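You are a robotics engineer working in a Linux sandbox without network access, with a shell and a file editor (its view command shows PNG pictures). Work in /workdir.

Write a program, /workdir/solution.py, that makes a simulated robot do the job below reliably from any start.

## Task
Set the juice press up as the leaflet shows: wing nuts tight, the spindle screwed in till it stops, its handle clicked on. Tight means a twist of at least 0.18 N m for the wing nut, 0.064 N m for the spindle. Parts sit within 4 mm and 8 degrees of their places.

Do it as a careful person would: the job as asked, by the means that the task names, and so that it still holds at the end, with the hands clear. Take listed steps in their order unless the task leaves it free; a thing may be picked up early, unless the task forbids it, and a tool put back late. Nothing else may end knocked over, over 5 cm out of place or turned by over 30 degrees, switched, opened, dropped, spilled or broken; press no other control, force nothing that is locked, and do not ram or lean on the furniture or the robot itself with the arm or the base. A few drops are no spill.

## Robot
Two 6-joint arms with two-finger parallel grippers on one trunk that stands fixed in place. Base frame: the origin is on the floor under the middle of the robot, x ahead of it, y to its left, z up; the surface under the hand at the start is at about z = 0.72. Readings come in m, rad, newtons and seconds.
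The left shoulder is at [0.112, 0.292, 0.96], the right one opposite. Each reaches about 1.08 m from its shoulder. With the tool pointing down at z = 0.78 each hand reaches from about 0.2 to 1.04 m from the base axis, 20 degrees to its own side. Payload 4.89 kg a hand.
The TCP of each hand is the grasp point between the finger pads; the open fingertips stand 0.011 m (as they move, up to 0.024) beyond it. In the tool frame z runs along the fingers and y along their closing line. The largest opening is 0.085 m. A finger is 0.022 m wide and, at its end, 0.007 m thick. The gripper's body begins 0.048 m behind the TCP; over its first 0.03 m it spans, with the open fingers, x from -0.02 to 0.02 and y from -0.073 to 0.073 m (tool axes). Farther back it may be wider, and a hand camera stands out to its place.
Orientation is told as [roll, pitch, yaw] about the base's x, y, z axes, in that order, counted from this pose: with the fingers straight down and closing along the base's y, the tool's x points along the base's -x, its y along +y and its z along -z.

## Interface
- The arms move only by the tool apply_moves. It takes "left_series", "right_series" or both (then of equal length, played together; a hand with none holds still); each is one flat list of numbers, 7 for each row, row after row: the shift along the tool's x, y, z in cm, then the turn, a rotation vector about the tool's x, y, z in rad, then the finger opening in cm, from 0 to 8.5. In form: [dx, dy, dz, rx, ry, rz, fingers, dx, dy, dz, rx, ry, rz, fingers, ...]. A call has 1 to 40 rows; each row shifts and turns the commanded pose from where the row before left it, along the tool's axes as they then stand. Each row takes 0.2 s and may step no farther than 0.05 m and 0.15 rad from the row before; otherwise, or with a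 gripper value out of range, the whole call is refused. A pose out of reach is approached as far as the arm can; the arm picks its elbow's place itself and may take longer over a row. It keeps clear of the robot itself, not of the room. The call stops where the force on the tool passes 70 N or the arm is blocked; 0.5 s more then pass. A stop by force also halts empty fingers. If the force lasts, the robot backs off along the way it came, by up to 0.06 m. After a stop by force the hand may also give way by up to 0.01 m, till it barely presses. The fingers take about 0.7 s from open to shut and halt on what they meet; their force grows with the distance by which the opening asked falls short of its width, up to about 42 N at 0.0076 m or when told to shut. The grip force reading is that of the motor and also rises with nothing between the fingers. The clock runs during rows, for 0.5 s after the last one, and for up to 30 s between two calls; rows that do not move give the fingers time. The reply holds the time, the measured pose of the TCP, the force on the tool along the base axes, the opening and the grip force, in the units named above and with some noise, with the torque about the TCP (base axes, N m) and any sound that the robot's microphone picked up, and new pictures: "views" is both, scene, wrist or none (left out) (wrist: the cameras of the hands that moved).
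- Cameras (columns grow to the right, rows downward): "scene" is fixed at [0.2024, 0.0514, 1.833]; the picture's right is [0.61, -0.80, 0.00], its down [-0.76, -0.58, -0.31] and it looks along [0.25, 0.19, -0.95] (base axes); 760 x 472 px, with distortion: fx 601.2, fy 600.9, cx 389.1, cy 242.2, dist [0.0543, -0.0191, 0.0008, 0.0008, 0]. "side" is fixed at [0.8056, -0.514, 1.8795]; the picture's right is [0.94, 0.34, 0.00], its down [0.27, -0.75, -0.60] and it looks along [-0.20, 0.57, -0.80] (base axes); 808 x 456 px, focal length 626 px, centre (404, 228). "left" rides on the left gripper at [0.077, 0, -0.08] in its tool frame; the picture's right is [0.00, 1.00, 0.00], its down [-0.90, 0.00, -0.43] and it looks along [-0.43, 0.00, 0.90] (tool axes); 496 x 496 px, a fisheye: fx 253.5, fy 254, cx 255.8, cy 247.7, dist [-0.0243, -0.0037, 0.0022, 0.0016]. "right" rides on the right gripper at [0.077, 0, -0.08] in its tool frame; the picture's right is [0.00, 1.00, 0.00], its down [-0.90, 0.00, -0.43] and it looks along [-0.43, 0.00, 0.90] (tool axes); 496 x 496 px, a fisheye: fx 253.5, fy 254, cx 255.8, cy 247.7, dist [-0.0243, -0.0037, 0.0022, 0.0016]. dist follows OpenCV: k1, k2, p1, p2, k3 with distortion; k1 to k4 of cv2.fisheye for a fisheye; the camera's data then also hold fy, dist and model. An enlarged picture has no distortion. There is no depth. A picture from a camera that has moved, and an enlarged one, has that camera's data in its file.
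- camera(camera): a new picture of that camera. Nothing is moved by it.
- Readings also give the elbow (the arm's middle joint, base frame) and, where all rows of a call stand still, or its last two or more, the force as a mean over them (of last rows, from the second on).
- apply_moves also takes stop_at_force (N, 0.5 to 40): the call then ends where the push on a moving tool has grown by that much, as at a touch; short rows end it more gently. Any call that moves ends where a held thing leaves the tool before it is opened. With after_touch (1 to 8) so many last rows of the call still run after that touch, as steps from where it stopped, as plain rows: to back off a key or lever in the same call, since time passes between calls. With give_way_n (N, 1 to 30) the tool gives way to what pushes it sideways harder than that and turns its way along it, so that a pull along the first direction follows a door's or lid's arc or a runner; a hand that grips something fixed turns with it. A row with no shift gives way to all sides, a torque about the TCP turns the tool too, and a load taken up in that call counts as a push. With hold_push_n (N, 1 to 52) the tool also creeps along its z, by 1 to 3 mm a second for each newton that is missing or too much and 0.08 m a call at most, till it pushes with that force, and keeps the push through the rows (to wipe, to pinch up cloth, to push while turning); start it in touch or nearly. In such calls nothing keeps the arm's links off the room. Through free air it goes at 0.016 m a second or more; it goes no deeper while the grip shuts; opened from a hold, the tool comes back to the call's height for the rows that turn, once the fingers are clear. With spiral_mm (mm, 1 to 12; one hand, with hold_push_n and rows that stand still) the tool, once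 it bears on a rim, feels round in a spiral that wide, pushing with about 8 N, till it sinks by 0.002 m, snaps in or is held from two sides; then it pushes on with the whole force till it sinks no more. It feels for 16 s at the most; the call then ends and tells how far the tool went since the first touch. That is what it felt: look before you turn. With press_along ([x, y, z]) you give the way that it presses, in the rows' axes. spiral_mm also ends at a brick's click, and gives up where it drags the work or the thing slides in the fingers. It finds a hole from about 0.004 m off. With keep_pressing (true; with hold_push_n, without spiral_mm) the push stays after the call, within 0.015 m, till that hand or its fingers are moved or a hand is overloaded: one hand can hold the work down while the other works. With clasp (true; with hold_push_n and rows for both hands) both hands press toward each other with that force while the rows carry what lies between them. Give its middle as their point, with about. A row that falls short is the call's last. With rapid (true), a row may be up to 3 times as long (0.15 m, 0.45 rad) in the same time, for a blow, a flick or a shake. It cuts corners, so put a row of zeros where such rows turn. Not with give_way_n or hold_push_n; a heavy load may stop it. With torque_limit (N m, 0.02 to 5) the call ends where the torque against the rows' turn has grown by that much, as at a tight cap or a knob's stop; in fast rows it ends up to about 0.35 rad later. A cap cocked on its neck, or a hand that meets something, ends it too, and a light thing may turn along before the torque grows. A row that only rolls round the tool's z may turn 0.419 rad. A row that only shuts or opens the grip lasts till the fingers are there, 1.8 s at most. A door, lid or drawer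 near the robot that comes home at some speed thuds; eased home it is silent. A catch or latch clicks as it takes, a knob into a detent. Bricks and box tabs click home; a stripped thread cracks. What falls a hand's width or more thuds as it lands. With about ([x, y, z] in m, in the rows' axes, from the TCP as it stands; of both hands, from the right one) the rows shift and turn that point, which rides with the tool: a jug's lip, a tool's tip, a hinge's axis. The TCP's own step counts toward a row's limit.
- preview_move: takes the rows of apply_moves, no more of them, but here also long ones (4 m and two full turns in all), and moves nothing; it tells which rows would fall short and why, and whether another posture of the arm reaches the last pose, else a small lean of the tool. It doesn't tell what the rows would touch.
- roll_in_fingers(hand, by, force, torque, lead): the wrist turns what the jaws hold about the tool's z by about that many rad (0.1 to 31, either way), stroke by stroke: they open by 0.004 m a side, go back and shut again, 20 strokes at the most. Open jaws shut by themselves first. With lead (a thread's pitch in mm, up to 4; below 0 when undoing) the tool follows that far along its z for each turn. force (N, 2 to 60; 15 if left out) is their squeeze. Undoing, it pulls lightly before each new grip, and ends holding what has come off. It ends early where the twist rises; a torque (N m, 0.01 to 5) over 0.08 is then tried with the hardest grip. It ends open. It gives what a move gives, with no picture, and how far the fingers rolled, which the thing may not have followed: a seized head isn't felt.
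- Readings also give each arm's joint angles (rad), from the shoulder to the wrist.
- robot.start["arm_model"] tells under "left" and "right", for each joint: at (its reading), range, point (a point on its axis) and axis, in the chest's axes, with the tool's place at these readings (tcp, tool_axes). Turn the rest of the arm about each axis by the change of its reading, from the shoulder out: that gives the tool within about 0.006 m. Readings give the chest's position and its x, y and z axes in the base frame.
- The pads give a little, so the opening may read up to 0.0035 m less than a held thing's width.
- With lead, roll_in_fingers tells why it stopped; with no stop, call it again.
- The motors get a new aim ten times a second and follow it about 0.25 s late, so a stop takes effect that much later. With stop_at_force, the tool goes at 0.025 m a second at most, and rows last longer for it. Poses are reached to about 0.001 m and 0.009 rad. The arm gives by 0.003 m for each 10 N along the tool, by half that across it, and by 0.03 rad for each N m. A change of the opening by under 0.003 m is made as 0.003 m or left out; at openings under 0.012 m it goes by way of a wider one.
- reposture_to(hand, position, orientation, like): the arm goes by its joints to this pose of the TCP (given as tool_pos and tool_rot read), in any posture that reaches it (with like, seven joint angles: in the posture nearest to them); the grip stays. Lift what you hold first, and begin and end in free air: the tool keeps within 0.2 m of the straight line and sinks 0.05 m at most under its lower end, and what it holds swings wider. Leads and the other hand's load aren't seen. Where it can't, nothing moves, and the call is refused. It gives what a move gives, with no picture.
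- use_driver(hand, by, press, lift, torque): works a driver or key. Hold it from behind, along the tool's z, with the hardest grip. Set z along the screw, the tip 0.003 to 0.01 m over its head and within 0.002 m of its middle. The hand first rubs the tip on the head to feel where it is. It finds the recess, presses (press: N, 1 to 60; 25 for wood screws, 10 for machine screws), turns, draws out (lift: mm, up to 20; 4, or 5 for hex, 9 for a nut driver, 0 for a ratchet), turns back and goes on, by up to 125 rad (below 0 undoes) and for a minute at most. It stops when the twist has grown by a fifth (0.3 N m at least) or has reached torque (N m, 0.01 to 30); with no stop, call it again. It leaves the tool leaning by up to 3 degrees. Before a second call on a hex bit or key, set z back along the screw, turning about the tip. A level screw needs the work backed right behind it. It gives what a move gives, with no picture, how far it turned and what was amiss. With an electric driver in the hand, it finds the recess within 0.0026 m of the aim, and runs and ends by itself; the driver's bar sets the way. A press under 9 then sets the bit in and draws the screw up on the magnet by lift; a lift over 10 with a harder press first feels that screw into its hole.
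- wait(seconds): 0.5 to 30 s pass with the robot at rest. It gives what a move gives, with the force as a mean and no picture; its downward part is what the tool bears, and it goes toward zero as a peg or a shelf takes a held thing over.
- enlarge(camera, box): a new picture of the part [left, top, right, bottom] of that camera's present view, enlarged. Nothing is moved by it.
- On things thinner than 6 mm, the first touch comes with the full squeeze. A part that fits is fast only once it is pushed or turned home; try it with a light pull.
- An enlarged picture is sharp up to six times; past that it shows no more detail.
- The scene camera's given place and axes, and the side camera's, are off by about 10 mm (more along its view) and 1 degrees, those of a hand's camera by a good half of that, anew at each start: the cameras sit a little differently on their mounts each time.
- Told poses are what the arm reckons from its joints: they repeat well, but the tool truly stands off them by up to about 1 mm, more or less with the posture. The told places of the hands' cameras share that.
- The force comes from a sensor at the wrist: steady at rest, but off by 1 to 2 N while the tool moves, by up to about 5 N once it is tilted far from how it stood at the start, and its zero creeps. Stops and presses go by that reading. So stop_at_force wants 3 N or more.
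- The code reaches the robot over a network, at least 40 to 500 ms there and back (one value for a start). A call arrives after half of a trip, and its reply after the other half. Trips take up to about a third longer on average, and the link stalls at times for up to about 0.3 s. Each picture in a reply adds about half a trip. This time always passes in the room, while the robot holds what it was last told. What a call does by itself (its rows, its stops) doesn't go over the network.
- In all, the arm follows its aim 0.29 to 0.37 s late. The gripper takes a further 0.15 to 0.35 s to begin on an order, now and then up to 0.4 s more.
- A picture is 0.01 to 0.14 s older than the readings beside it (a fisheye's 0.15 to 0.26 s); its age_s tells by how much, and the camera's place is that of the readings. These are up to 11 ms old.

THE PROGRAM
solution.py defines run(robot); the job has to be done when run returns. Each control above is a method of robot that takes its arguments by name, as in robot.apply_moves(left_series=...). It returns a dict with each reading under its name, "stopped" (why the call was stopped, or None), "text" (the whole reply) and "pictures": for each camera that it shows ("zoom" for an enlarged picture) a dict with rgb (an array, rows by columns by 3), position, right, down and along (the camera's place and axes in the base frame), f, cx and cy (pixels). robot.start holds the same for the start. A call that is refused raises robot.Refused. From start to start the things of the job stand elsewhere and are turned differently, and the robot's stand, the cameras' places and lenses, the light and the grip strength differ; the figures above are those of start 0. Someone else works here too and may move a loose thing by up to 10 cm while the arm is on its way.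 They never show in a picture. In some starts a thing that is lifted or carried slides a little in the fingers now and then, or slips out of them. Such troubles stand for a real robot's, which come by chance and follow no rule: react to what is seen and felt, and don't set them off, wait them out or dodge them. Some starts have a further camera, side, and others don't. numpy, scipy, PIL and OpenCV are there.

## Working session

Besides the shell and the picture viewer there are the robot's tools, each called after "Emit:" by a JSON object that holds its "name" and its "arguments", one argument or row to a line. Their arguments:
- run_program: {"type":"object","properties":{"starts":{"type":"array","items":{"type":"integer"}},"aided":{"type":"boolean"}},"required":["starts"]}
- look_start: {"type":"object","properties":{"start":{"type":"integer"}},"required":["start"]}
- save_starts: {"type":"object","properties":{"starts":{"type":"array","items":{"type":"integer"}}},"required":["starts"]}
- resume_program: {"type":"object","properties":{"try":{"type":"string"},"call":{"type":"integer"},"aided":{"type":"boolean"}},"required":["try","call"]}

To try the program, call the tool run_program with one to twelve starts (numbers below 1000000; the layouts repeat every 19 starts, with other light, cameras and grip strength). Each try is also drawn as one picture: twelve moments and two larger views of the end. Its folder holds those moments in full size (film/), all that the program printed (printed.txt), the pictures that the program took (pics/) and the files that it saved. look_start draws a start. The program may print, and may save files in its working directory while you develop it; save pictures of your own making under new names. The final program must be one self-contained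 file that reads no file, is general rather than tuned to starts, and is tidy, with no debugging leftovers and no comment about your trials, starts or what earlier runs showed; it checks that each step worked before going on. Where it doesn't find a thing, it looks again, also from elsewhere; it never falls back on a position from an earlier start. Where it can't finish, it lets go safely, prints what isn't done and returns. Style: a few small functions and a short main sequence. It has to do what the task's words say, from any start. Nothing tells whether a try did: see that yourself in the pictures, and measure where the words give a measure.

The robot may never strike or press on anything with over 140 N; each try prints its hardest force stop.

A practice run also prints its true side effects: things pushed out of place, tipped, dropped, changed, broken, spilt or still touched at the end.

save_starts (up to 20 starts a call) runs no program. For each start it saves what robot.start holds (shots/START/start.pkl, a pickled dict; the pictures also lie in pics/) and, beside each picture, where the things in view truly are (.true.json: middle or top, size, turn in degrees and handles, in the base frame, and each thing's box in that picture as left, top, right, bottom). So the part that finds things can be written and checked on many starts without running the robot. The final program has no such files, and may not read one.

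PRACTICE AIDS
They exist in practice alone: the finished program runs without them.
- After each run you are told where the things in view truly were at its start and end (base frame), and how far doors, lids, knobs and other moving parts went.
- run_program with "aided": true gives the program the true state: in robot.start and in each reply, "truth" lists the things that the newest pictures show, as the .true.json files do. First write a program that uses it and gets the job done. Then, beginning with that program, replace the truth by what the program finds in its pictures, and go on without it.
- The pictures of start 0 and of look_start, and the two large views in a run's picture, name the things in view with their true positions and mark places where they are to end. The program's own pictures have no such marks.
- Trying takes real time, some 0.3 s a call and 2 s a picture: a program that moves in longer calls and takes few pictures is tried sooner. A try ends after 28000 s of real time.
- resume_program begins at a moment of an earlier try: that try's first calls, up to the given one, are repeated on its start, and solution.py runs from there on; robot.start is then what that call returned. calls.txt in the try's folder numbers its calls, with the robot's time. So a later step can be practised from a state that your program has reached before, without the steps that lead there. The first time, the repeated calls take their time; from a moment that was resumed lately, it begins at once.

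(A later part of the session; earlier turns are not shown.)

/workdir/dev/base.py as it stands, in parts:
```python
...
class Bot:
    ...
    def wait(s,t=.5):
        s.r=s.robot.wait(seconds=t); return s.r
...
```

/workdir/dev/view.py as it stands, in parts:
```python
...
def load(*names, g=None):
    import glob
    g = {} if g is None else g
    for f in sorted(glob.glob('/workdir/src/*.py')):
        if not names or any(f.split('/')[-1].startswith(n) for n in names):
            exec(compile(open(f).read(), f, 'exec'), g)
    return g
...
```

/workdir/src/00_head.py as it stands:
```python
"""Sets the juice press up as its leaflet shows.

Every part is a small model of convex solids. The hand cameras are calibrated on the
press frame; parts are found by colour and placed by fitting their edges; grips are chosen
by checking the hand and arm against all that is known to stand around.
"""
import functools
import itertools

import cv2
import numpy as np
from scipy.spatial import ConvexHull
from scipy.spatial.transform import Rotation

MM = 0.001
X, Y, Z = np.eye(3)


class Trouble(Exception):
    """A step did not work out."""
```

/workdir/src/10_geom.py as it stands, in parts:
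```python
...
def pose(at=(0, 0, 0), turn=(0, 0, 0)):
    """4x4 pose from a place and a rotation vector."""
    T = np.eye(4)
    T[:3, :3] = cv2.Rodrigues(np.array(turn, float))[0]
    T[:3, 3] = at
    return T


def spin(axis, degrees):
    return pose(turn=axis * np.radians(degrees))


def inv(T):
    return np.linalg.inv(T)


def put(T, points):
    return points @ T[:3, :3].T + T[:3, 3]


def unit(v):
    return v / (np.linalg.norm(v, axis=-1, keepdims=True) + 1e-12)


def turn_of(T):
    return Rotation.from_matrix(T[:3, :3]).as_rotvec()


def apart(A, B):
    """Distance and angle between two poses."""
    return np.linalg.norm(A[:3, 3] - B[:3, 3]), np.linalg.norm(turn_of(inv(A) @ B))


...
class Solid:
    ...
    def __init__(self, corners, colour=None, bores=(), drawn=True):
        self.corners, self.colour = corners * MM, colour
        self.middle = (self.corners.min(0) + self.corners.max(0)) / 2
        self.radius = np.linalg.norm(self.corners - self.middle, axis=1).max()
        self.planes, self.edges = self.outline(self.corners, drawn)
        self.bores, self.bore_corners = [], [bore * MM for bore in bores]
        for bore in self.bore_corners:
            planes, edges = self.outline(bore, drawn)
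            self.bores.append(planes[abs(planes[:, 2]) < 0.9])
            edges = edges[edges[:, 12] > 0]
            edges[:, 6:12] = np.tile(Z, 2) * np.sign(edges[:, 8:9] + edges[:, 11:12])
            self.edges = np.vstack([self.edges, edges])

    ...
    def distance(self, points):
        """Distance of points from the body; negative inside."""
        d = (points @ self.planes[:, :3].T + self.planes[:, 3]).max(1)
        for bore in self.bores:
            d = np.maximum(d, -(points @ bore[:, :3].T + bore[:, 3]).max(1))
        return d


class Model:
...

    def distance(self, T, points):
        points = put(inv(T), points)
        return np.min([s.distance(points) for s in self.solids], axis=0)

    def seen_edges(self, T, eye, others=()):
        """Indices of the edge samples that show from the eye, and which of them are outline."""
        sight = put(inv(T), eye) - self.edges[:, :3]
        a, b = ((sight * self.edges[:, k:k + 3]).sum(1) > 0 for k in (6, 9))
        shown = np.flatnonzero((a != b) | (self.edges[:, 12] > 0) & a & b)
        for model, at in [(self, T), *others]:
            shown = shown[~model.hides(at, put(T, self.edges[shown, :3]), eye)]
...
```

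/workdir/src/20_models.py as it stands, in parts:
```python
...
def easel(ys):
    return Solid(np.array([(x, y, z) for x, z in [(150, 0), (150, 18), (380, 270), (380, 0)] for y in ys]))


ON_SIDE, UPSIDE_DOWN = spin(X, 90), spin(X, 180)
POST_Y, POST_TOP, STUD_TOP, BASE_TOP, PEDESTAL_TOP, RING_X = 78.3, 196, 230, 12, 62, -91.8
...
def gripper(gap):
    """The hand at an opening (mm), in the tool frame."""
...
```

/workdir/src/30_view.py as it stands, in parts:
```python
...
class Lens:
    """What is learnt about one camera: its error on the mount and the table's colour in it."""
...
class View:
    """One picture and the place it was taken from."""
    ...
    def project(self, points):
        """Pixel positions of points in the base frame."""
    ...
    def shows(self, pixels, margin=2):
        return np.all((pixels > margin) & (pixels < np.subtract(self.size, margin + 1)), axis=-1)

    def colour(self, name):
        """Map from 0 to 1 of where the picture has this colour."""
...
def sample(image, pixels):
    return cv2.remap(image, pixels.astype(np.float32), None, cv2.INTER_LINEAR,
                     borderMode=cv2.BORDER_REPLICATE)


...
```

```bash
cd /workdir && cat dev/base.py dev/exp2.py; head -60 all_truth.txt; ls runs/004_start9 runs/004_start9/pics | head -80; cat start0/pics/000_left.json; ls start0 start0/pics
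```

```text
import numpy as np, cv2, pickle
from scipy.spatial.transform import Rotation as Rot
DOWN=np.diag([-1.,1,-1])
def rot(axis,a):
    return Rot.from_rotvec(np.eye(3)['xyz'.index(axis)]*a).as_matrix()
def project(pic,P):
    Q=(np.atleast_2d(P)-pic['position'])@np.array([pic['right'],pic['down'],pic['along']]).T
    fy=pic.get('fy',pic['f'])
    if pic.get('model')=='fisheye':
        r=np.hypot(Q[:,0],Q[:,1])+1e-12; t=np.arctan2(r,Q[:,2]); k=pic['dist']
        s=t*(1+k[0]*t**2+k[1]*t**4+k[2]*t**6+k[3]*t**8)/r
        x,y=Q[:,0]*s,Q[:,1]*s
    else:
        x,y=Q[:,0]/Q[:,2],Q[:,1]/Q[:,2]
        if 'dist' in pic:
            k=pic['dist']; r2=x*x+y*y; s=1+k[0]*r2+k[1]*r2**2+k[4]*r2**3
            x,y=x*s+2*k[2]*x*y+k[3]*(r2+2*x*x),y*s+k[2]*(r2+2*y*y)+2*k[3]*x*y
    return np.c_[x*pic['f']+pic['cx'],y*fy+pic['cy']]
class Bot:
    def __init__(s,robot):
        s.robot=robot; s.r=robot.start; s.pics=dict(robot.start['pictures']); s.log=[]
    def pose(s,h):
        return np.array(s.r[h+'_tool_pos']), Rot.from_euler('xyz',s.r[h+'_tool_rot']).as_matrix()@DOWN
    def go(s,h,p,R,g=8.5,step=.04,**k):
        p0,Rc=s.pose(h); p=np.array(p)
        rv=Rot.from_matrix(Rc.T@R).as_rotvec()
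        n=int(max(1,np.ceil(np.linalg.norm(p-p0)/step),np.ceil(np.linalg.norm(rv)/.14)))
        rows=[]
        for i in range(n):
            rows+=list(Rc.T@(p-p0)/n*100)+list(rv/n)+[g]
            Rc=Rc@Rot.from_rotvec(rv/n).as_matrix()
        s.r=s.robot.apply_moves(**{h+'_series':[float(x) for x in rows]},**k)
        if s.r['stopped']: print('STOP',s.r['stopped'])
        return s.r
    def snap(s,cam,tag=''):
        r=s.robot.camera(camera=cam); p=r['pictures'][cam]; s.pics[cam]=p
        s.log.append((tag,cam,p,{k:v for k,v in r.items() if k!='pictures'})); return p
    def zoom(s,cam,P,rad,tag=''):
        pic=dict(s.pics[cam])
        if cam in('left','right'):
            p,R=s.pose(cam)
            pic.update(position=p+R@[.077,0,-.08],right=R@[0,1,0],down=R@[-.9025,0,-.4307],along=R@[-.4307,0,.9025])
        u=project(pic,P)[0]; d=np.linalg.norm(np.array(P)-pic['position']); w=pic['f']*rad/d
        H,W=pic['rgb'].shape[:2]
        box=[int(max(0,u[0]-w)),int(max(0,u[1]-w)),int(min(W,u[0]+w)),int(min(H,u[1]+w))]
        r=s.robot.enlarge(camera=cam,box=box); p=r['pictures']['zoom']
        s.log.append((tag,cam,p,dict(s.r,pictures=None,box=box,text2=r['text']))); return p
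    def wait(s,t=.5):
        s.r=s.robot.wait(seconds=t); return s.r
    def save(s): pickle.dump(s.log,open('log.pkl','wb'))
def view_pose(P,dist,yaw,lean=0.):
    """tool pose whose camera looks at P from dist; lean 0 = camera looks straight down"""
    R=rot('z',yaw)@rot('y',.4453-lean)@DOWN
    c=np.array(P)-dist*(R@[-.4307,0,.9025])
    return c-R@[.077,0,-.08],R
def run(robot):
    b=Bot(robot)
    b.go('right',[.42,-.3,1.05],DOWN)
    def st(r,h='left'): return r['time_s'],r[h+'_tool_pos'],r[h+'_tool_rot'],r[h+'_force'],r[h+'_ft_torque'],r[h+'_finger_gap'],r[h+'_finger_force']
    b.go('left',[.45,.3,1.1],DOWN); print(st(b.r))
    for i in range(4):
        b.wait(.5); p=b.snap('left','noise') if i>1 else None
        print(st(b.r),p and (p['position'],p['along']))
    C=np.array([.60,.262,.80])
    for yaw,lean,d in ((0,0.,.42),(0,0,.32),(0,.45,.55),(0,.8,.33),(0,.8,.45),(-.8,.7,.36),(-1.57,.6,.45),(-1.57,.2,.34),(-2.4,.1,.40),(-1.2,.3,.4),(0,.4,.4),(.8,.6,.36),(1.57,.7,.45),(1.57,.2,.34),(2.6,.2,.42),(1.3,.3,.4),(0,.4,.4)):
        p,R=view_pose(C,d,yaw,lean); p[2]=max(p[2],1.0 if p[0]>.5 else .9)
        b.go('left',p,R); b.wait(1); b.zoom('left',C,.15,'frame')
    b.go('left',[.38,.15,1.0],DOWN)
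    for g in (8.5,6,4,2,0):
        b.go('left',[.33,.17,.76],DOWN,g); b.wait(1)
        r=b.go('left',[.33,.17,.72],DOWN,g,stop_at_force=4); print('touch',g,st(r),r['stopped']); b.wait(1); print(st(b.r))
        b.go('left',[.33,.17,.78],DOWN,g); b.wait(1); print(st(b.r))
        b.snap('left','fingers'); b.zoom('left',b.pose('left')[0],.07,'fingers')
    # hand seen by the other hand
    R=rot('x',1.3)@rot('z',np.pi/2)@DOWN
    b.go('right',[.40,-.22,1.0],rot('z',1.57)@DOWN)
    b.go('right',[.40,-.17,.98],rot('x',1.1)@rot('z',1.57)@DOWN)
    for yaw,g in((0,8.5),(1.57,8.5),(1.57,2)):
        b.go('left',[.40,.15,.92],rot('z',yaw)@DOWN,g); b.wait(1); b.zoom('right',[.40,.15,1.01],.16,'hand')
    b.go('right',[.40,-.25,1.05],rot('z',1.57)@DOWN)
    b.go('right',[.42,-.4,1.05],DOWN)
    b.save()
START 0 [0.4244, 0.4237, 1.1007] [0.5603, -0.0155, 1.0759] [-0.0001, -0.0001, 0.96] ['scene', 'right', 'left', 'side']
    brass collar [0.595, -0.195, 0.76] [0.023, 0.023, 0.012] -124.0 90 [0.748, 0.772] 
    cone sieve [0.52, -0.164, 0.76] [0.054, 0.054, 0.088] 89.0 90 [0.733, 0.787] 
    cross beam [0.69, 0.022, 0.751] [0.184, 0.028, 0.026] -90.0 0 [0.738, 0.764] 
    drain disc [0.379, 0.183, 0.725] [0.059, 0.059, 0.01] -52.0 0 [0.72, 0.73] 
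    juice beaker [0.422, 0.456, 0.741] [0.044, 0.043, 0.042] -54.0 0 [0.72, 0.762] 
    juice pan [0.624, 0.44, 0.732] [0.107, 0.134, 0.024] 19.0 0 [0.72, 0.744] 
    mill seal [0.61, -0.14, 0.76] [0.054, 0.054, 0.006] -13.0 90 [0.733, 0.787] 
    parts board [0.568, 0.022, 0.74] [0.2, 0.305, 0.04] -90.0 0 [0.72, 0.76] 
    press basket [0.324, 0.316, 0.757] [0.086, 0.086, 0.075] 106.0 0 [0.72, 0.795] 
    press handle [0.678, 0.264, 0.729] [0.104, 0.025, 0.018] 69.0 0 [0.72, 0.738] 
    pressing plate [0.552, 0.585, 0.736] [0.078, 0.078, 0.032] -8.0 0 [0.72, 0.752] 
    spindle [0.535, -0.043, 0.784] [0.027, 0.027, 0.113] -90.0 0 [0.728, 0.841] 
    washer [0.445, 0.017, 0.738] [0.023, 0.023, 0.003] -90.0 0 [0.737, 0.74] 
    washer [0.445, 0.082, 0.738] [0.023, 0.023, 0.003] -90.0 0 [0.737, 0.74] 
    wing nut [0.563, -0.079, 0.736] [0.038, 0.016, 0.021] 1.0 90 [0.728, 0.744] 
    wing nut [0.68, 0.162, 0.728] [0.038, 0.016, 0.021] 125.0 90 [0.72, 0.736] 
START 1 [0.39, 0.4715, 1.1257] [0.4705, 0.0603, 1.1586] [-0.0001, 0.0001, 0.9601] ['scene', 'right', 'left', 'side']
    cone sieve [0.57, -0.114, 0.76] [0.054, 0.054, 0.088] 89.0 90 [0.733, 0.787] 
    cross beam [0.709, 0.007, 0.746] [0.184, 0.028, 0.026] -8.0 33 [0.728, 0.765] 
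    drain disc [0.601, 0.16, 0.733] [0.059, 0.059, 0.01] -26.0 0 [0.728, 0.738] 
    juice beaker [0.436, 0.496, 0.741] [0.044, 0.043, 0.042] 162.0 0 [0.72, 0.762] 
    juice pan [0.7, 0.5, 0.732] [0.107, 0.134, 0.024] -95.0 0 [0.72, 0.744] 
    press basket [0.395, 0.344, 0.757] [0.086, 0.086, 0.075] -108.0 0 [0.72, 0.795] 
    press handle [0.739, 0.228, 0.729] [0.104, 0.025, 0.018] -112.0 0 [0.72, 0.738] 
    pressing plate [0.562, 0.518, 0.736] [0.078, 0.078, 0.032] -16.0 0 [0.72, 0.752] 
    spindle [0.585, 0.007, 0.784] [0.027, 0.027, 0.113] -90.0 0 [0.728, 0.841] 
    washer [0.495, 0.067, 0.738] [0.023, 0.023, 0.003] -90.0 0 [0.737, 0.74] 
    washer [0.495, 0.132, 0.738] [0.023, 0.023, 0.003] -90.0 0 [0.737, 0.74] 
    wing nut [0.358, -0.02, 0.728] [0.038, 0.016, 0.021] 179.0 90 [0.72, 0.736] 
    wing nut [0.362, 0.182, 0.728] [0.038, 0.016, 0.021] 51.0 90 [0.72, 0.736] 
START 2 [0.3429, 0.4436, 1.1398] [0.4748, 0.0017, 1.1372] [-0.0001, 0.0001, 0.96] ['scene', 'right', 'left', 'side']
    cross beam [0.485, -0.033, 0.742] [0.184, 0.028, 0.026] 121.0 1 [0.728, 0.757] 
    drain disc [0.44, 0.033, 0.725] [0.059, 0.059, 0.01] 154.0 0 [0.72, 0.73] 
    juice beaker [0.422, 0.52, 0.741] [0.044, 0.043, 0.042] 93.0 0 [0.72, 0.762] 
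    juice pan [0.734, 0.385, 0.732] [0.107, 0.134, 0.024] -97.0 0 [0.72, 0.744] 
    parts board [0.649, -0.018, 0.74] [0.2, 0.305, 0.04] -89.0 0 [0.72, 0.76] 
    press basket [0.401, 0.276, 0.757] [0.086, 0.086, 0.075] 131.0 0 [0.72, 0.795] 
    press handle [0.681, 0.062, 0.737] [0.104, 0.025, 0.018] 39.0 0 [0.728, 0.746] 
    pressing plate [0.743, 0.502, 0.736] [0.078, 0.078, 0.032] -89.0 0 [0.72, 0.752] 
    spindle [0.618, -0.084, 0.784] [0.027, 0.027, 0.113] -89.0 0 [0.728, 0.841] 
    washer [0.526, 0.04, 0.738] [0.023, 0.023, 0.003] -89.0 0 [0.737, 0.74] 
    washer [0.527, -0.025, 0.738] [0.023, 0.023, 0.003] -89.0 0 [0.737, 0.74] 
    wing nut [0.541, 0.187, 0.729] [0.038, 0.016, 0.021] 163.0 88 [0.714, 0.744] 
    wing nut [0.735, -0.09, 0.736] [0.038, 0.016, 0.021] -103.0 90 [0.728, 0.744] 
START 3 [0.3822, 0.4999, 1.0914] [0.4697, 0.0653, 1.1247] [-0.0, -0.0001, 0.96] ['scene', 'right', 'left', 'side']
    cross beam [0.498, 0.076, 0.747] [0.184, 0.028, 0.026] -10.0 9 [0.72, 0.773] 
    drain disc [0.401, -0.04, 0.725] [0.059, 0.059, 0.01] -136.0 0 [0.72, 0.73] 
    juice beaker [0.491, 0.372, 0.741] [0.044, 0.043, 0.042] -82.0 0 [0.72, 0.762] 
    juice pan [0.718, 0.438, 0.732] [0.107, 0.134, 0.024] 83.0 0 [0.72, 0.744] 
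    parts board [0.668, 0.022, 0.74] [0.2, 0.305, 0.04] -90.0 0 [0.72, 0.76] 
    press basket [0.382, 0.423, 0.757] [0.086, 0.086, 0.075] 160.0 0 [0.72, 0.795] 
    press handle [0.453, 0.21, 0.729] [0.104, 0.025, 0.018] 90.0 0 [0.72, 0.738] 
    pressing plate [0.541, 0.52, 0.736] [0.078, 0.078, 0.032] -94.0 0 [0.72, 0.752] 
    spindle [0.635, -0.043, 0.784] [0.027, 0.027, 0.113] -90.0 0 [0.728, 0.841] 
    washer [0.545, 0.017, 0.738] [0.023, 0.023, 0.003] -90.0 0 [0.737, 0.74] 
    washer [0.545, 0.082, 0.739] [0.023, 0.023, 0.003] -90.0 8 [0.736, 0.742] 
    wing nut [0.797, 0.213, 0.728] [0.038, 0.016, 0.021] -93.0 90 [0.72, 0.736] 
    wing nut [0.877, -0.019, 0.728] [0.038, 0.016, 0.021] 22.0 90 [0.72, 0.736] 
START 4 [0.3801, 0.4118, 1.1159] [0.5606, 0.008, 1.0971] [-0.0001, -0.0, 0.9601] ['scene', 'right', 'left', 'side']
runs/004_start9:
calls.txt
film
film.png
log.pkl
pics
printed.txt
solution.py

runs/004_start9/pics:
000_left.json
000_left.png
000_right.json
000_right.png
000_scene.json
000_scene.png
000_side.json
000_side.png
007_left.json
007_left.png
009_left.json
009_left.png
013_zoom.json
013_zoom.png
016_zoom.json
016_zoom.png
020_zoom.json
020_zoom.png
024_zoom.json
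024_zoom.png
027_zoom.json
027_zoom.png
031_zoom.json
031_zoom.png
035_zoom.json
035_zoom.png
038_zoom.json
038_zoom.png
042_zoom.json
042_zoom.png
046_zoom.json
046_zoom.png
049_zoom.json
049_zoom.png
053_zoom.json
053_zoom.png
057_zoom.json
057_zoom.png
060_zoom.json
060_zoom.png
064_zoom.json
064_zoom.png
068_zoom.json
068_zoom.png
071_zoom.json
071_zoom.png
081_left.json
081_left.png
082_zoom.json
082_zoom.png
091_left.json
091_left.png
092_zoom.json
092_zoom.png
101_left.json
101_left.png
102_zoom.json
102_zoom.png
110_left.json
110_left.png
111_zoom.json
111_zoom.png
120_left.json
120_left.png
121_zoom.json
121_zoom.png
127_zoom.json
127_zoom.png
130_zoom.json
130_zoom.png
{"position": [0.3471, 0.424, 1.1811], "right": [-0.0024, 1.0, 0.0008], "down": [0.9022, 0.0018, 0.4314], "along": [0.4314, 0.0017, -0.9022], "f": 253.5, "cx": 255.8, "cy": 247.7, "fy": 254.0, "dist": [-0.0243, -0.0037, 0.0022, 0.0016], "model": "fisheye", "age_s": 0.191}start0:
pics

start0/pics:
000_left.json
000_left.png
000_right.json
000_right.png
000_scene.json
000_scene.png
000_side.json
000_side.png
```

View /workdir/start0/pics/000_scene.png

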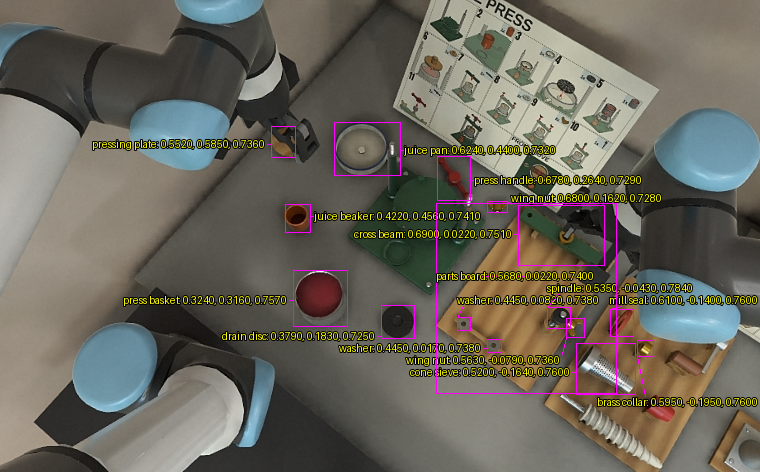

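```bash
cd /workdir && cat > solution.py <<'EOF'
import time, os
def run(robot):
    t0=time.time(); print('start',t0%10000, os.cpu_count())
    def lap(n,r):
        nonlocal t0
        print(n, round(time.time()-t0,2), r['time_s']); t0=time.time()
    lap('wait5',robot.wait(seconds=5))
    lap('wait.5',robot.wait(seconds=.5))
    lap('move',robot.apply_moves(left_series=[0,0,-.2,0,0,0,8.5]*25))
    lap('cam',robot.camera(camera='left'))
    lap('cam',robot.camera(camera='left'))
    lap('zoom',robot.enlarge(camera='left',box=[150,150,350,350]))
    lap('scene',robot.camera(camera='scene'))
    lap('prev',robot.preview_move(left_series=[0,0,-.2,0,0,0,8.5]*2) | {'time_s':0})
    t=time.process_time()
    while time.process_time()-t<3: pass
    lap('wait.5',robot.wait(seconds=.5))
    print('end',time.time()%10000)
EOF
```

```text
(no output)
```

Emit:
{"name": "run_program", "arguments": {
  "starts": [0,1,2]
}}

```text
start 0: the program crashed; ended at 14 s after 4 calls; force stops 0; side effects: none; picture: runs/005_start0/film.png
truly, at the start (base frame, m): juice beaker middle [0.422, 0.456, 0.741], turned -54.0 degrees; juice pan middle [0.624, 0.44, 0.732], turned 19.0 degrees; drain disc middle [0.379, 0.183, 0.725], turned -52.0 degrees; press basket middle [0.324, 0.316, 0.757], turned 106.0 degrees; pressing plate middle [0.552, 0.585, 0.736], turned -8.0 degrees; cross beam middle [0.69, 0.022, 0.751], turned -90.0 degrees; washer middle [0.445, 0.082, 0.738], turned -90.0 degrees; washer middle [0.445, 0.017, 0.738], turned -90.0 degrees; wing nut middle [0.68, 0.162, 0.728], turned 125.0 degrees; wing nut middle [0.563, -0.079, 0.736], turned 1.0 degrees; spindle middle [0.535, -0.043, 0.784], turned -90.0 degrees; press handle middle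 [0.678, 0.264, 0.729], turned 69.0 degrees; mill seal middle [0.61, -0.14, 0.76], turned -13.0 degrees; cone sieve middle [0.52, -0.164, 0.76], turned 89.0 degrees; parts board middle [0.568, 0.022, 0.74], turned -90.0 degrees; brass collar middle [0.595, -0.195, 0.76], turned -124.0 degrees
truly, at the end (base frame, m): juice beaker middle [0.422, 0.456, 0.741], turned -54.0 degrees; juice pan middle [0.624, 0.44, 0.732], turned 19.0 degrees; drain disc middle [0.379, 0.183, 0.725], turned -52.0 degrees; press basket middle [0.324, 0.316, 0.757], turned 106.0 degrees; pressing plate middle [0.552, 0.585, 0.736], turned -8.0 degrees; cross beam middle [0.69, 0.022, 0.751], turned -90.0 degrees; washer middle [0.445, 0.082, 0.738], turned -90.0 degrees; washer middle [0.445, 0.017, 0.738], turned -90.0 degrees; wing nut middle [0.68, 0.162, 0.728], turned 125.0 degrees; wing nut middle [0.563, -0.079, 0.736], turned 1.0 degrees; spindle middle [0.535, -0.043, 0.784], turned -90.0 degrees; press handle middle [0.678, 0.264, 0.729], turned 69.0 degrees; mill seal middle [0.61, -0.14, 0.76], turned -13.0 degrees; cone sieve middle [0.52, -0.164, 0.76], turned 89.0 degrees; parts board middle [0.568, 0.022, 0.74], turned -90.0 degrees; brass collar middle [0.595, -0.195, 0.76], turned -124.0 degrees
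start 4657.990835428238 2
wait5 4.84 5.7
wait.5 1.94 7.0
move 7.41 12.9
Traceback (most recent call last):
  File "solution.py", line 10, in run
    lap('cam',robot.camera(camera='left'))
    ~~~^^^^^^^^^^^^^^^^^^^^^^^^^^^^^^^^^^^
  File "solution.py", line 6, in lap
    print(n, round(time.time()-t0,2), r['time_s']); t0=time.time()
                                      ~^^^^^^^^^^
KeyError: 'time_s'

start 1: the program crashed; ended at 13 s after 4 calls; force stops 0; side effects: none; picture: runs/005_start1/film.png
truly, at the start (base frame, m): juice beaker middle [0.436, 0.496, 0.741], turned 162.0 degrees; juice pan middle [0.7, 0.5, 0.732], turned -95.0 degrees; drain disc middle [0.601, 0.16, 0.733], turned -26.0 degrees; press basket middle [0.395, 0.344, 0.757], turned -108.0 degrees; pressing plate middle [0.562, 0.518, 0.736], turned -16.0 degrees; cross beam middle [0.709, 0.007, 0.746], turned -8.0 degrees; washer middle [0.495, 0.132, 0.738], turned -90.0 degrees; washer middle [0.495, 0.067, 0.738], turned -90.0 degrees; wing nut middle [0.358, -0.02, 0.728], turned 179.0 degrees; wing nut middle [0.362, 0.182, 0.728], turned 51.0 degrees; spindle middle [0.585, 0.007, 0.784], turned -90.0 degrees; press handle middle [0.739, 0.228, 0.729], turned -112.0 degrees; cone sieve middle [0.57, -0.114, 0.76], turned 89.0 degrees
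truly, at the end (base frame, m): juice beaker middle [0.436, 0.496, 0.741], turned 162.0 degrees; juice pan middle [0.7, 0.5, 0.732], turned -95.0 degrees; drain disc middle [0.601, 0.16, 0.733], turned -26.0 degrees; press basket middle [0.395, 0.344, 0.757], turned -108.0 degrees; pressing plate middle [0.562, 0.518, 0.736], turned -16.0 degrees; cross beam middle [0.709, 0.007, 0.746], turned -8.0 degrees; washer middle [0.495, 0.132, 0.738], turned -90.0 degrees; washer middle [0.495, 0.067, 0.738], turned -90.0 degrees; wing nut middle [0.358, -0.02, 0.728], turned 179.0 degrees; wing nut middle [0.362, 0.182, 0.728], turned 51.0 degrees; spindle middle [0.585, 0.007, 0.784], turned -90.0 degrees; press handle middle [0.739, 0.228, 0.729], turned -112.0 degrees; cone sieve middle [0.57, -0.114, 0.76], turned 89.0 degrees
start 4657.79163312912 2
wait5 6.66 5.7
wait.5 1.9 6.8
move 7.29 12.7
Traceback (most recent call last):
  File "solution.py", line 10, in run
    lap('cam',robot.camera(camera='left'))
    ~~~^^^^^^^^^^^^^^^^^^^^^^^^^^^^^^^^^^^
  File "solution.py", line 6, in lap
    print(n, round(time.time()-t0,2), r['time_s']); t0=time.time()
                                      ~^^^^^^^^^^
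KeyError: 'time_s'

start 2: the program crashed; ended at 13 s after 4 calls; force stops 0; side effects: none; picture: runs/005_start2/film.png
truly, at the start (base frame, m): juice beaker middle [0.422, 0.52, 0.741], turned 93.0 degrees; juice pan middle [0.734, 0.385, 0.732], turned -97.0 degrees; drain disc middle [0.44, 0.033, 0.725], turned 154.0 degrees; press basket middle [0.401, 0.276, 0.757], turned 131.0 degrees; pressing plate middle [0.743, 0.502, 0.736], turned -89.0 degrees; cross beam middle [0.485, -0.033, 0.742], turned 121.0 degrees; washer middle [0.526, 0.04, 0.738], turned -89.0 degrees; washer middle [0.527, -0.025, 0.738], turned -89.0 degrees; wing nut middle [0.735, -0.09, 0.736], turned -103.0 degrees; wing nut middle [0.541, 0.187, 0.729], turned 163.0 degrees; spindle middle [0.618, -0.084, 0.784], turned -89.0 degrees; press handle middle [0.681, 0.062, 0.737], turned 39.0 degrees; parts board middle [0.649, -0.018, 0.74], turned -89.0 degrees
truly, at the end (base frame, m): juice beaker middle [0.422, 0.52, 0.741], turned 93.0 degrees; juice pan middle [0.734, 0.385, 0.732], turned -97.0 degrees; drain disc middle [0.44, 0.033, 0.725], turned 154.0 degrees; press basket middle [0.401, 0.276, 0.757], turned 131.0 degrees; pressing plate middle [0.743, 0.502, 0.736], turned -89.0 degrees; cross beam middle [0.485, -0.033, 0.742], turned 121.0 degrees; washer middle [0.526, 0.04, 0.738], turned -89.0 degrees; washer middle [0.527, -0.025, 0.738], turned -89.0 degrees; wing nut middle [0.735, -0.09, 0.736], turned -103.0 degrees; wing nut middle [0.541, 0.187, 0.729], turned 163.0 degrees; spindle middle [0.618, -0.084, 0.784], turned -89.0 degrees; press handle middle [0.681, 0.062, 0.737], turned 39.0 degrees; parts board middle [0.649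, -0.018, 0.74], turned -89.0 degrees
start 4656.608010530472 2
wait5 7.65 5.6
wait.5 1.85 6.7
move 5.8 12.5
Traceback (most recent call last):
  File "solution.py", line 10, in run
    lap('cam',robot.camera(camera='left'))
    ~~~^^^^^^^^^^^^^^^^^^^^^^^^^^^^^^^^^^^
  File "solution.py", line 6, in lap
    print(n, round(time.time()-t0,2), r['time_s']); t0=time.time()
                                      ~^^^^^^^^^^
KeyError: 'time_s'
```

```bash
cd /workdir
python - <<'EOF'
import re
p='src/10_geom.py'; s=open(p).read()
s=s.replace('''        self.radius = np.linalg.norm(self.corners - self.middle, axis=1).max()

    def hides(self, T, points, eye):''','''        self.radius = np.linalg.norm(self.corners - self.middle, axis=1).max()
        skin = np.vstack([self.corners, self.edges[:, :3]])
        self.skin = skin[np.unique(np.round(skin / (4 * MM)), axis=0, return_index=True)[1]]

    def hides(self, T, points, eye):''')
s=s.replace('''    def distance(self, T, points):
        points = put(inv(T), points)
        return np.min([s.distance(points) for s in self.solids], axis=0)
''','''    def distance(self, T, points):
        points = put(inv(T), points)
        return np.min([s.distance(points) for s in self.solids], axis=0)

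    def gaps(self, T, points):
        """For each solid, its distance from the nearest of the points, up to FAR."""
        points = put(inv(T), points)
        near = [points[(abs(points - s.middle) < s.half + FAR).all(1)] for s in self.solids]
        return [min(s.distance(p).min(), FAR) if len(p) else FAR for s, p in zip(self.solids, near)]
''')
s=s.replace('''        self.middle = (self.corners.min(0) + self.corners.max(0)) / 2
        self.radius = np.linalg.norm(self.corners - self.middle, axis=1).max()
        self.planes''','''        self.half = np.ptp(self.corners, axis=0) / 2
        self.middle = self.corners.min(0) + self.half
        self.radius = np.linalg.norm(self.corners - self.middle, axis=1).max()
        self.planes''')
s=s.rstrip('\n')+'''


def gaps(model, T, things):
    """Distances, up to FAR, between a model and each solid of the things."""
    skin, middle, found = put(T, model.skin), put(T, model.middle), [FAR]
    for other, at in things:
        if np.linalg.norm(put(at, other.middle) - middle) < other.radius + model.radius + FAR:
            found += [*other.gaps(at, skin), min(model.gaps(T, put(at, other.skin)))]
    return np.array(found)


'''
open(p,'w').write(s)
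p='src/00_head.py'; s=open(p).read()
s=s.replace("MM = 0.001\n","MM = 0.001\nFAR = 15 * MM\n")
open(p,'w').write(s)
p='src/20_models.py'; s=open(p).read()
s=s.replace("[(150, 0), (150, 18), (380, 270), (380, 0)]","[(150, 0), (150, 18), (335, 250), (380, 250), (380, 0)]")
s=s.replace("ON_SIDE, UPSIDE_DOWN = spin(X, 90), spin(X, 180)","ON_SIDE = spin(X, 90)")
open(p,'w').write(s)
EOF
cat > src/40_find.py <<'EOF'
# ---------------------------------------------------------------- searching by colour

def outline_mask(size, pixels):
    mask = np.zeros(size[::-1], np.uint8)
    hull = cv2.convexHull(np.round(np.clip(pixels, -3000, 3000) * 8).astype(np.int32))
    return cv2.fillConvexPoly(mask, hull, 1, shift=3) > 0


def free_pixels(view, things, colour):
    """1 where neither the hand nor a known thing of this colour shows in the view."""
    taken = np.zeros(view.size[::-1], np.uint8)
    solids = [(s, T) for model, T in things for s in model.solids if s.colour == colour]
    for solid, T in solids + [(s, T) for model, T in view.cover for s in model.solids]:
        corners = put(T, solid.corners)
        if ((corners - view.eye) @ view.told[:3, 2]).min() > 0.01:
            taken |= outline_mask(view.size, view.project(corners))
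    return 1 - cv2.dilate(taken, np.ones((3, 3), np.uint8)).astype(np.float32)


class Grid:
    """A level square raster over the table."""

    def __init__(self, middle, half, step):
        line = np.arange(-int(half / step), int(half / step) + 1) * step
        self.xy = np.stack(np.meshgrid(middle[0] + line, middle[1] + line), -1)

    def spread(self, function, z):
        """A smooth function of points, over the raster at height z."""
        sparse = np.c_[cv2.resize(self.xy, (64, 64)).reshape(-1, 2), np.full(64 * 64, z)]
        return cv2.resize(function(sparse).reshape(64, 64, -1), self.xy.shape[:2])

    def gather(self, layers, z):
        """Weighted mean of (view, map, weight) layers, laid on the plane at height z."""
        total, count = 0.035, 0.1
        for view, image, weight in layers:
            pixels = self.spread(view.project, z)
            weight = sample(weight, pixels) * view.shows(pixels)
            total, count = total + sample(image, pixels) * weight, count + weight
        return (total / count).astype(np.float32)


def template(model, T, step):
    """The model's colour as seen from above: +1 in all on it, -0.7 in all round it; its height."""
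    half = int((model.radius + 8 * MM) / step)
    size, middle = (2 * half + 1,) * 2, put(T, model.middle)[:2]
    own, height = np.zeros(size, bool), np.zeros(size)
    for solid in sorted(model.solids, key=lambda s: put(T, s.corners)[:, 2].max()):
        mask = outline_mask(size, (put(T, solid.corners)[:, :2] - middle) / step + half)
        for bore in solid.bore_corners if abs(T[2, 2]) > 0.9 else ():
            mask &= ~outline_mask(size, (put(T, bore)[:, :2] - middle) / step + half)
        own[mask] = solid.colour == model.colour
        height[mask] = (put(T, solid.corners)[:, 2].max() * 2 + put(T, solid.middle)[2]) / 3
    band = np.ones((2 * int(np.ceil(5 * MM / step)) + 1,) * 2, np.uint8)
    ring = (cv2.dilate(own.astype(np.uint8), band) > 0) & ~own
    return (own / own.sum() - 0.7 * ring / ring.sum()).astype(np.float32), np.median(height[own])


def resting(model, rest, floor):
    """The pose in which the model lies in this turn with its middle over the origin."""
    x, y, _ = put(rest, model.middle)
    return pose((-x, -y, floor - put(rest, model.corners)[:, 2].min())) @ rest


def candidates(model, views, middle, half, floors, known=(), room=None, count=3):
    """Poses in which the model's outline from above matches its colour in the views, best first.

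    room, if given, tells for points how far they are from where nothing can lie.
    """
    step = np.clip(model.radius / 18, 1.2 * MM, 4 * MM)
    grid, poses = Grid(middle, half + model.radius, step), []
    layers = [(v, v.colour(model.colour), free_pixels(v, known, model.colour)) for v in views]
    best, which = np.full(grid.xy.shape[:2], -1.0), np.zeros(grid.xy.shape[:2], int)
    for rest, floor in itertools.product(model.rests, floors):
        T, upright = resting(model, rest, floor), abs(rest[2, 2]) > 0.99
        image = grid.gather(layers, template(model, T, step)[1])
        for turn in range(0, 360 if not upright else 360 // model.fold if model.fold else 1, 10):
            match = cv2.filter2D(image, -1, template(model, spin(Z, turn) @ T, step)[0])
            which[match > best], best = len(poses), np.maximum(best, match)
            poses.append(spin(Z, turn) @ T)
    if room:
        best[grid.spread(room, min(floors) + 12 * MM) < 0] = -1
    for _ in range(count):
        i = np.unravel_index(best.argmax(), best.shape)
        yield pose((*grid.xy[i], 0)) @ poses[which[i]], best[i]
        best[np.linalg.norm(grid.xy - grid.xy[i], axis=2) < min(model.radius, 0.04)] = -1


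EOF
cat > src/50_hand.py <<'EOF'
# ---------------------------------------------------------------- the left arm and its hand

DOWN = spin(Y, 180)
ARM_BASE, ARM_REACH, ROLL_RANGE = np.array([0.06, 0.42, 0.96]), 0.805, 2.95
CAMERA, SIGHT = np.array([0.077, 0, -0.08]), np.array([-0.4305, 0, 0.9026])


def posture(T):
    """For a tool pose: the wrist's three joints, out to the forearm's end, and the wrist's roll."""
    wrist = T[:3, 3] - 0.242 * T[:3, 2]
    x, y, _ = wrist - ARM_BASE
    heading = np.arctan2(y, x) + np.arcsin(min(0.134 / np.hypot(x, y), 1))
    left = np.array([-np.sin(heading), np.cos(heading), 0])
    out = unit(np.cross(T[:3, 2], left))
    joints = wrist + np.array([0 * out, -0.1 * out, -0.1 * out + 0.127 * left])
    return joints, np.arctan2(out @ T[:3, 1], -out @ T[:3, 0])


def overreach(T):
    return np.linalg.norm(posture(T)[0][2] - ARM_BASE) - ARM_REACH


def reachable(T):
    joints, roll = posture(T)
    return overreach(T) < 0 and abs(roll) < ROLL_RANGE and min(joints[0, 0], T[0, 3]) > 0.26


def rolled(T, roll):
    return T @ pose(turn=Z * (roll - posture(T)[1]))


def raised(T, height):
    return pose(Z * height) @ T


def leg(A, B, step=0.045):
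    """Poses, a row apart, on the straight way from A to B that keeps the wrist's roll in range."""
    swing = np.cross(A[:3, 2], B[:3, 2])
    swing = unit(swing) * np.arctan2(np.linalg.norm(swing), A[:3, 2] @ B[:3, 2])
    first, last = posture(A)[1], posture(B)[1]
    count = max(int(np.ceil(max(apart(A, B)[0] / step, apart(A, B)[1] / 0.14))), 1)
    while True:
        path = [rolled(pose(A[:3, 3] + s * (B[:3, 3] - A[:3, 3]), swing * s) @ pose(turn=turn_of(A)),
                       first + s * (last - first)) for s in np.linspace(0, 1, count + 1)]
        if max(apart(*pair)[1] for pair in itertools.pairwise(path)) < 0.145:
            return path[1:]
        count += 1 + count // 8


def tool_pose(reply, hand='left'):
    turn = Rotation.from_euler('xyz', reply[f'{hand}_tool_rot']).as_rotvec()
    return pose(reply[f'{hand}_tool_pos'], turn) @ DOWN


def series(path, opening):
    """The rows of apply_moves that lead along a path; the opening is in mm."""
    steps = [inv(A) @ B for A, B in itertools.pairwise(path)]
    return [float(v) for step in steps for v in (*step[:3, 3] * 100, *turn_of(step), opening / 10)]


class Hand:
    """The left hand: T is where it is, aim where it was sent, gap its opening in mm."""

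    def __init__(self, robot):
        self.robot, self.picture = robot, robot.start['pictures']['left']
        self.lens, self.opening = Lens(self.picture), 85
        self.note(robot.start)
        self.mount = inv(self.T) @ View(self.picture, self.lens).told

    def note(self, reply):
        self.reply, self.gap = reply, reply['left_finger_gap'] / MM
        self.aim = self.T = tool_pose(reply)
        self.force = np.array(reply['left_force'])
        return reply['stopped'] if 'stopped' in reply else None

    def play(self, path, **options):
        """Runs through poses a row apart; tells why it was stopped, if it was."""
        path = [self.aim, *path]
        for i in range(0, len(path) - 1, 40):
            stopped = self.note(self.robot.apply_moves(left_series=series(path[i:i + 41], self.opening), **options))
            if stopped or 'hold_push_n' in options:
                return stopped
            self.aim = path[i:i + 41][-1]

    def move(self, *poses, step=0.045, rest=3, **options):
        """Goes straight from pose to pose, and rests for some rows."""
        path = [self.aim]
        for T in poses:
            path += leg(path[-1], T, step)
        stopped = self.play(path[1:] + path[-1:] * rest, **options)
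        if rest and not stopped:
            self.aim = pose(self.T[:3, 3], turn_of(self.aim @ pose(turn=0.3 * turn_of(inv(self.aim) @ self.T))))
        return stopped

    def fingers(self, opening):
        self.opening = float(np.clip(opening, 0, 85))
        self.play([self.aim] * 3)

    def look(self, point, radius):
        """A picture of what lies within a radius round a point."""
        eye = View(self.picture, self.lens)
        eye.told = self.T @ self.mount
        half = max(int(eye.data['f'] * np.arctan2(radius, np.linalg.norm(point - eye.eye))), 36)
        if half > 160:
            picture = self.robot.camera(camera='left')['pictures']['left']
        else:
            u, v = np.clip(eye.project(point), half, np.subtract(eye.size, half)).astype(int).tolist()
            picture = self.robot.enlarge(camera='left', box=[u - half, v - half, u + half, v + half])['pictures']['zoom']
        return View(picture, self.lens, [(gripper(round(self.gap)), self.T)])


EOF
python - <<'EOF'
import pickle
s=pickle.load(open('/workdir/shots/3/start.pkl','rb')); print(list(s.keys()))
L=pickle.load(open('/workdir/runs/004_start9/log.pkl','rb'))
print(L[5][3]['text'][:900]); print(L[5][3]['text2'][:600]); print({k:v for k,v in L[5][2].items() if k!='rgb'})
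EOF
```

```text
['stopped', 'text', 'time_s', 'left_tool_pos', 'left_tool_rot', 'left_force', 'left_ft_torque', 'left_finger_gap', 'left_finger_force', 'left_joint angles', 'left_elbow', 'right_tool_pos', 'right_tool_rot', 'right_force', 'right_ft_torque', 'right_finger_gap', 'right_finger_force', 'right_joint angles', 'right_elbow', 'chest position', 'chest axes', 'pictures', 'arm_model']
time_s: 23.9
left_tool_pos: [0.4634, 0.2616, 0.9825]
left_tool_rot: [0.003, -0.356, 0.002]
left_force: [-0.4, 0.3, -0.7]
left_mean force: [-0.38, 0.3, -0.66]
left_ft_torque: [-0.01, -0.02, -0.01]
left_finger_gap: 0.0852
left_finger_force: 0.1
left_joint angles: [0.079, -0.241, 0.0, 2.342, 2.456, 1.602, 0.075]
left_elbow: [-0.0419, 0.4211, 1.373]
right_tool_pos: [0.4199, -0.2996, 1.0508]
right_tool_rot: [0.0, 0.0, 0.0]
right_force: [0.4, -0.3, -0.6]
right_mean force: [0.48, -0.24, -0.63]
right_ft_torque: [0.06, 0.08, 0.0]
right_finger_gap: 0.0852
right_finger_force: 0.0
right_joint angles: [-0.038, -0.312, 0.0, 2.066, 1.754, 1.571, -0.038]
right_elbow: [-0.0701, -0.4081, 1.3649]
chest position: [-0.0001, 0.0, 0.96]
chest axes: [[1.0, 0.0, 0.0], [0.0, 1.0, 0.0], [0.0, 0.0, 1.0]]
1.82 times; it has an f, cx and cy of its own
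{'position': array([0.363 , 0.2615, 1.0308]), 'right': array([-0.0045,  1.    ,  0.0033]), 'down': array([0.6959, 0.0008, 0.7181]), 'along': array([ 0.7181,  0.0055, -0.6959]), 'f': 460.7, 'cx': 249.9, 'cy': 251.0, 'age_s': 0.186}
```

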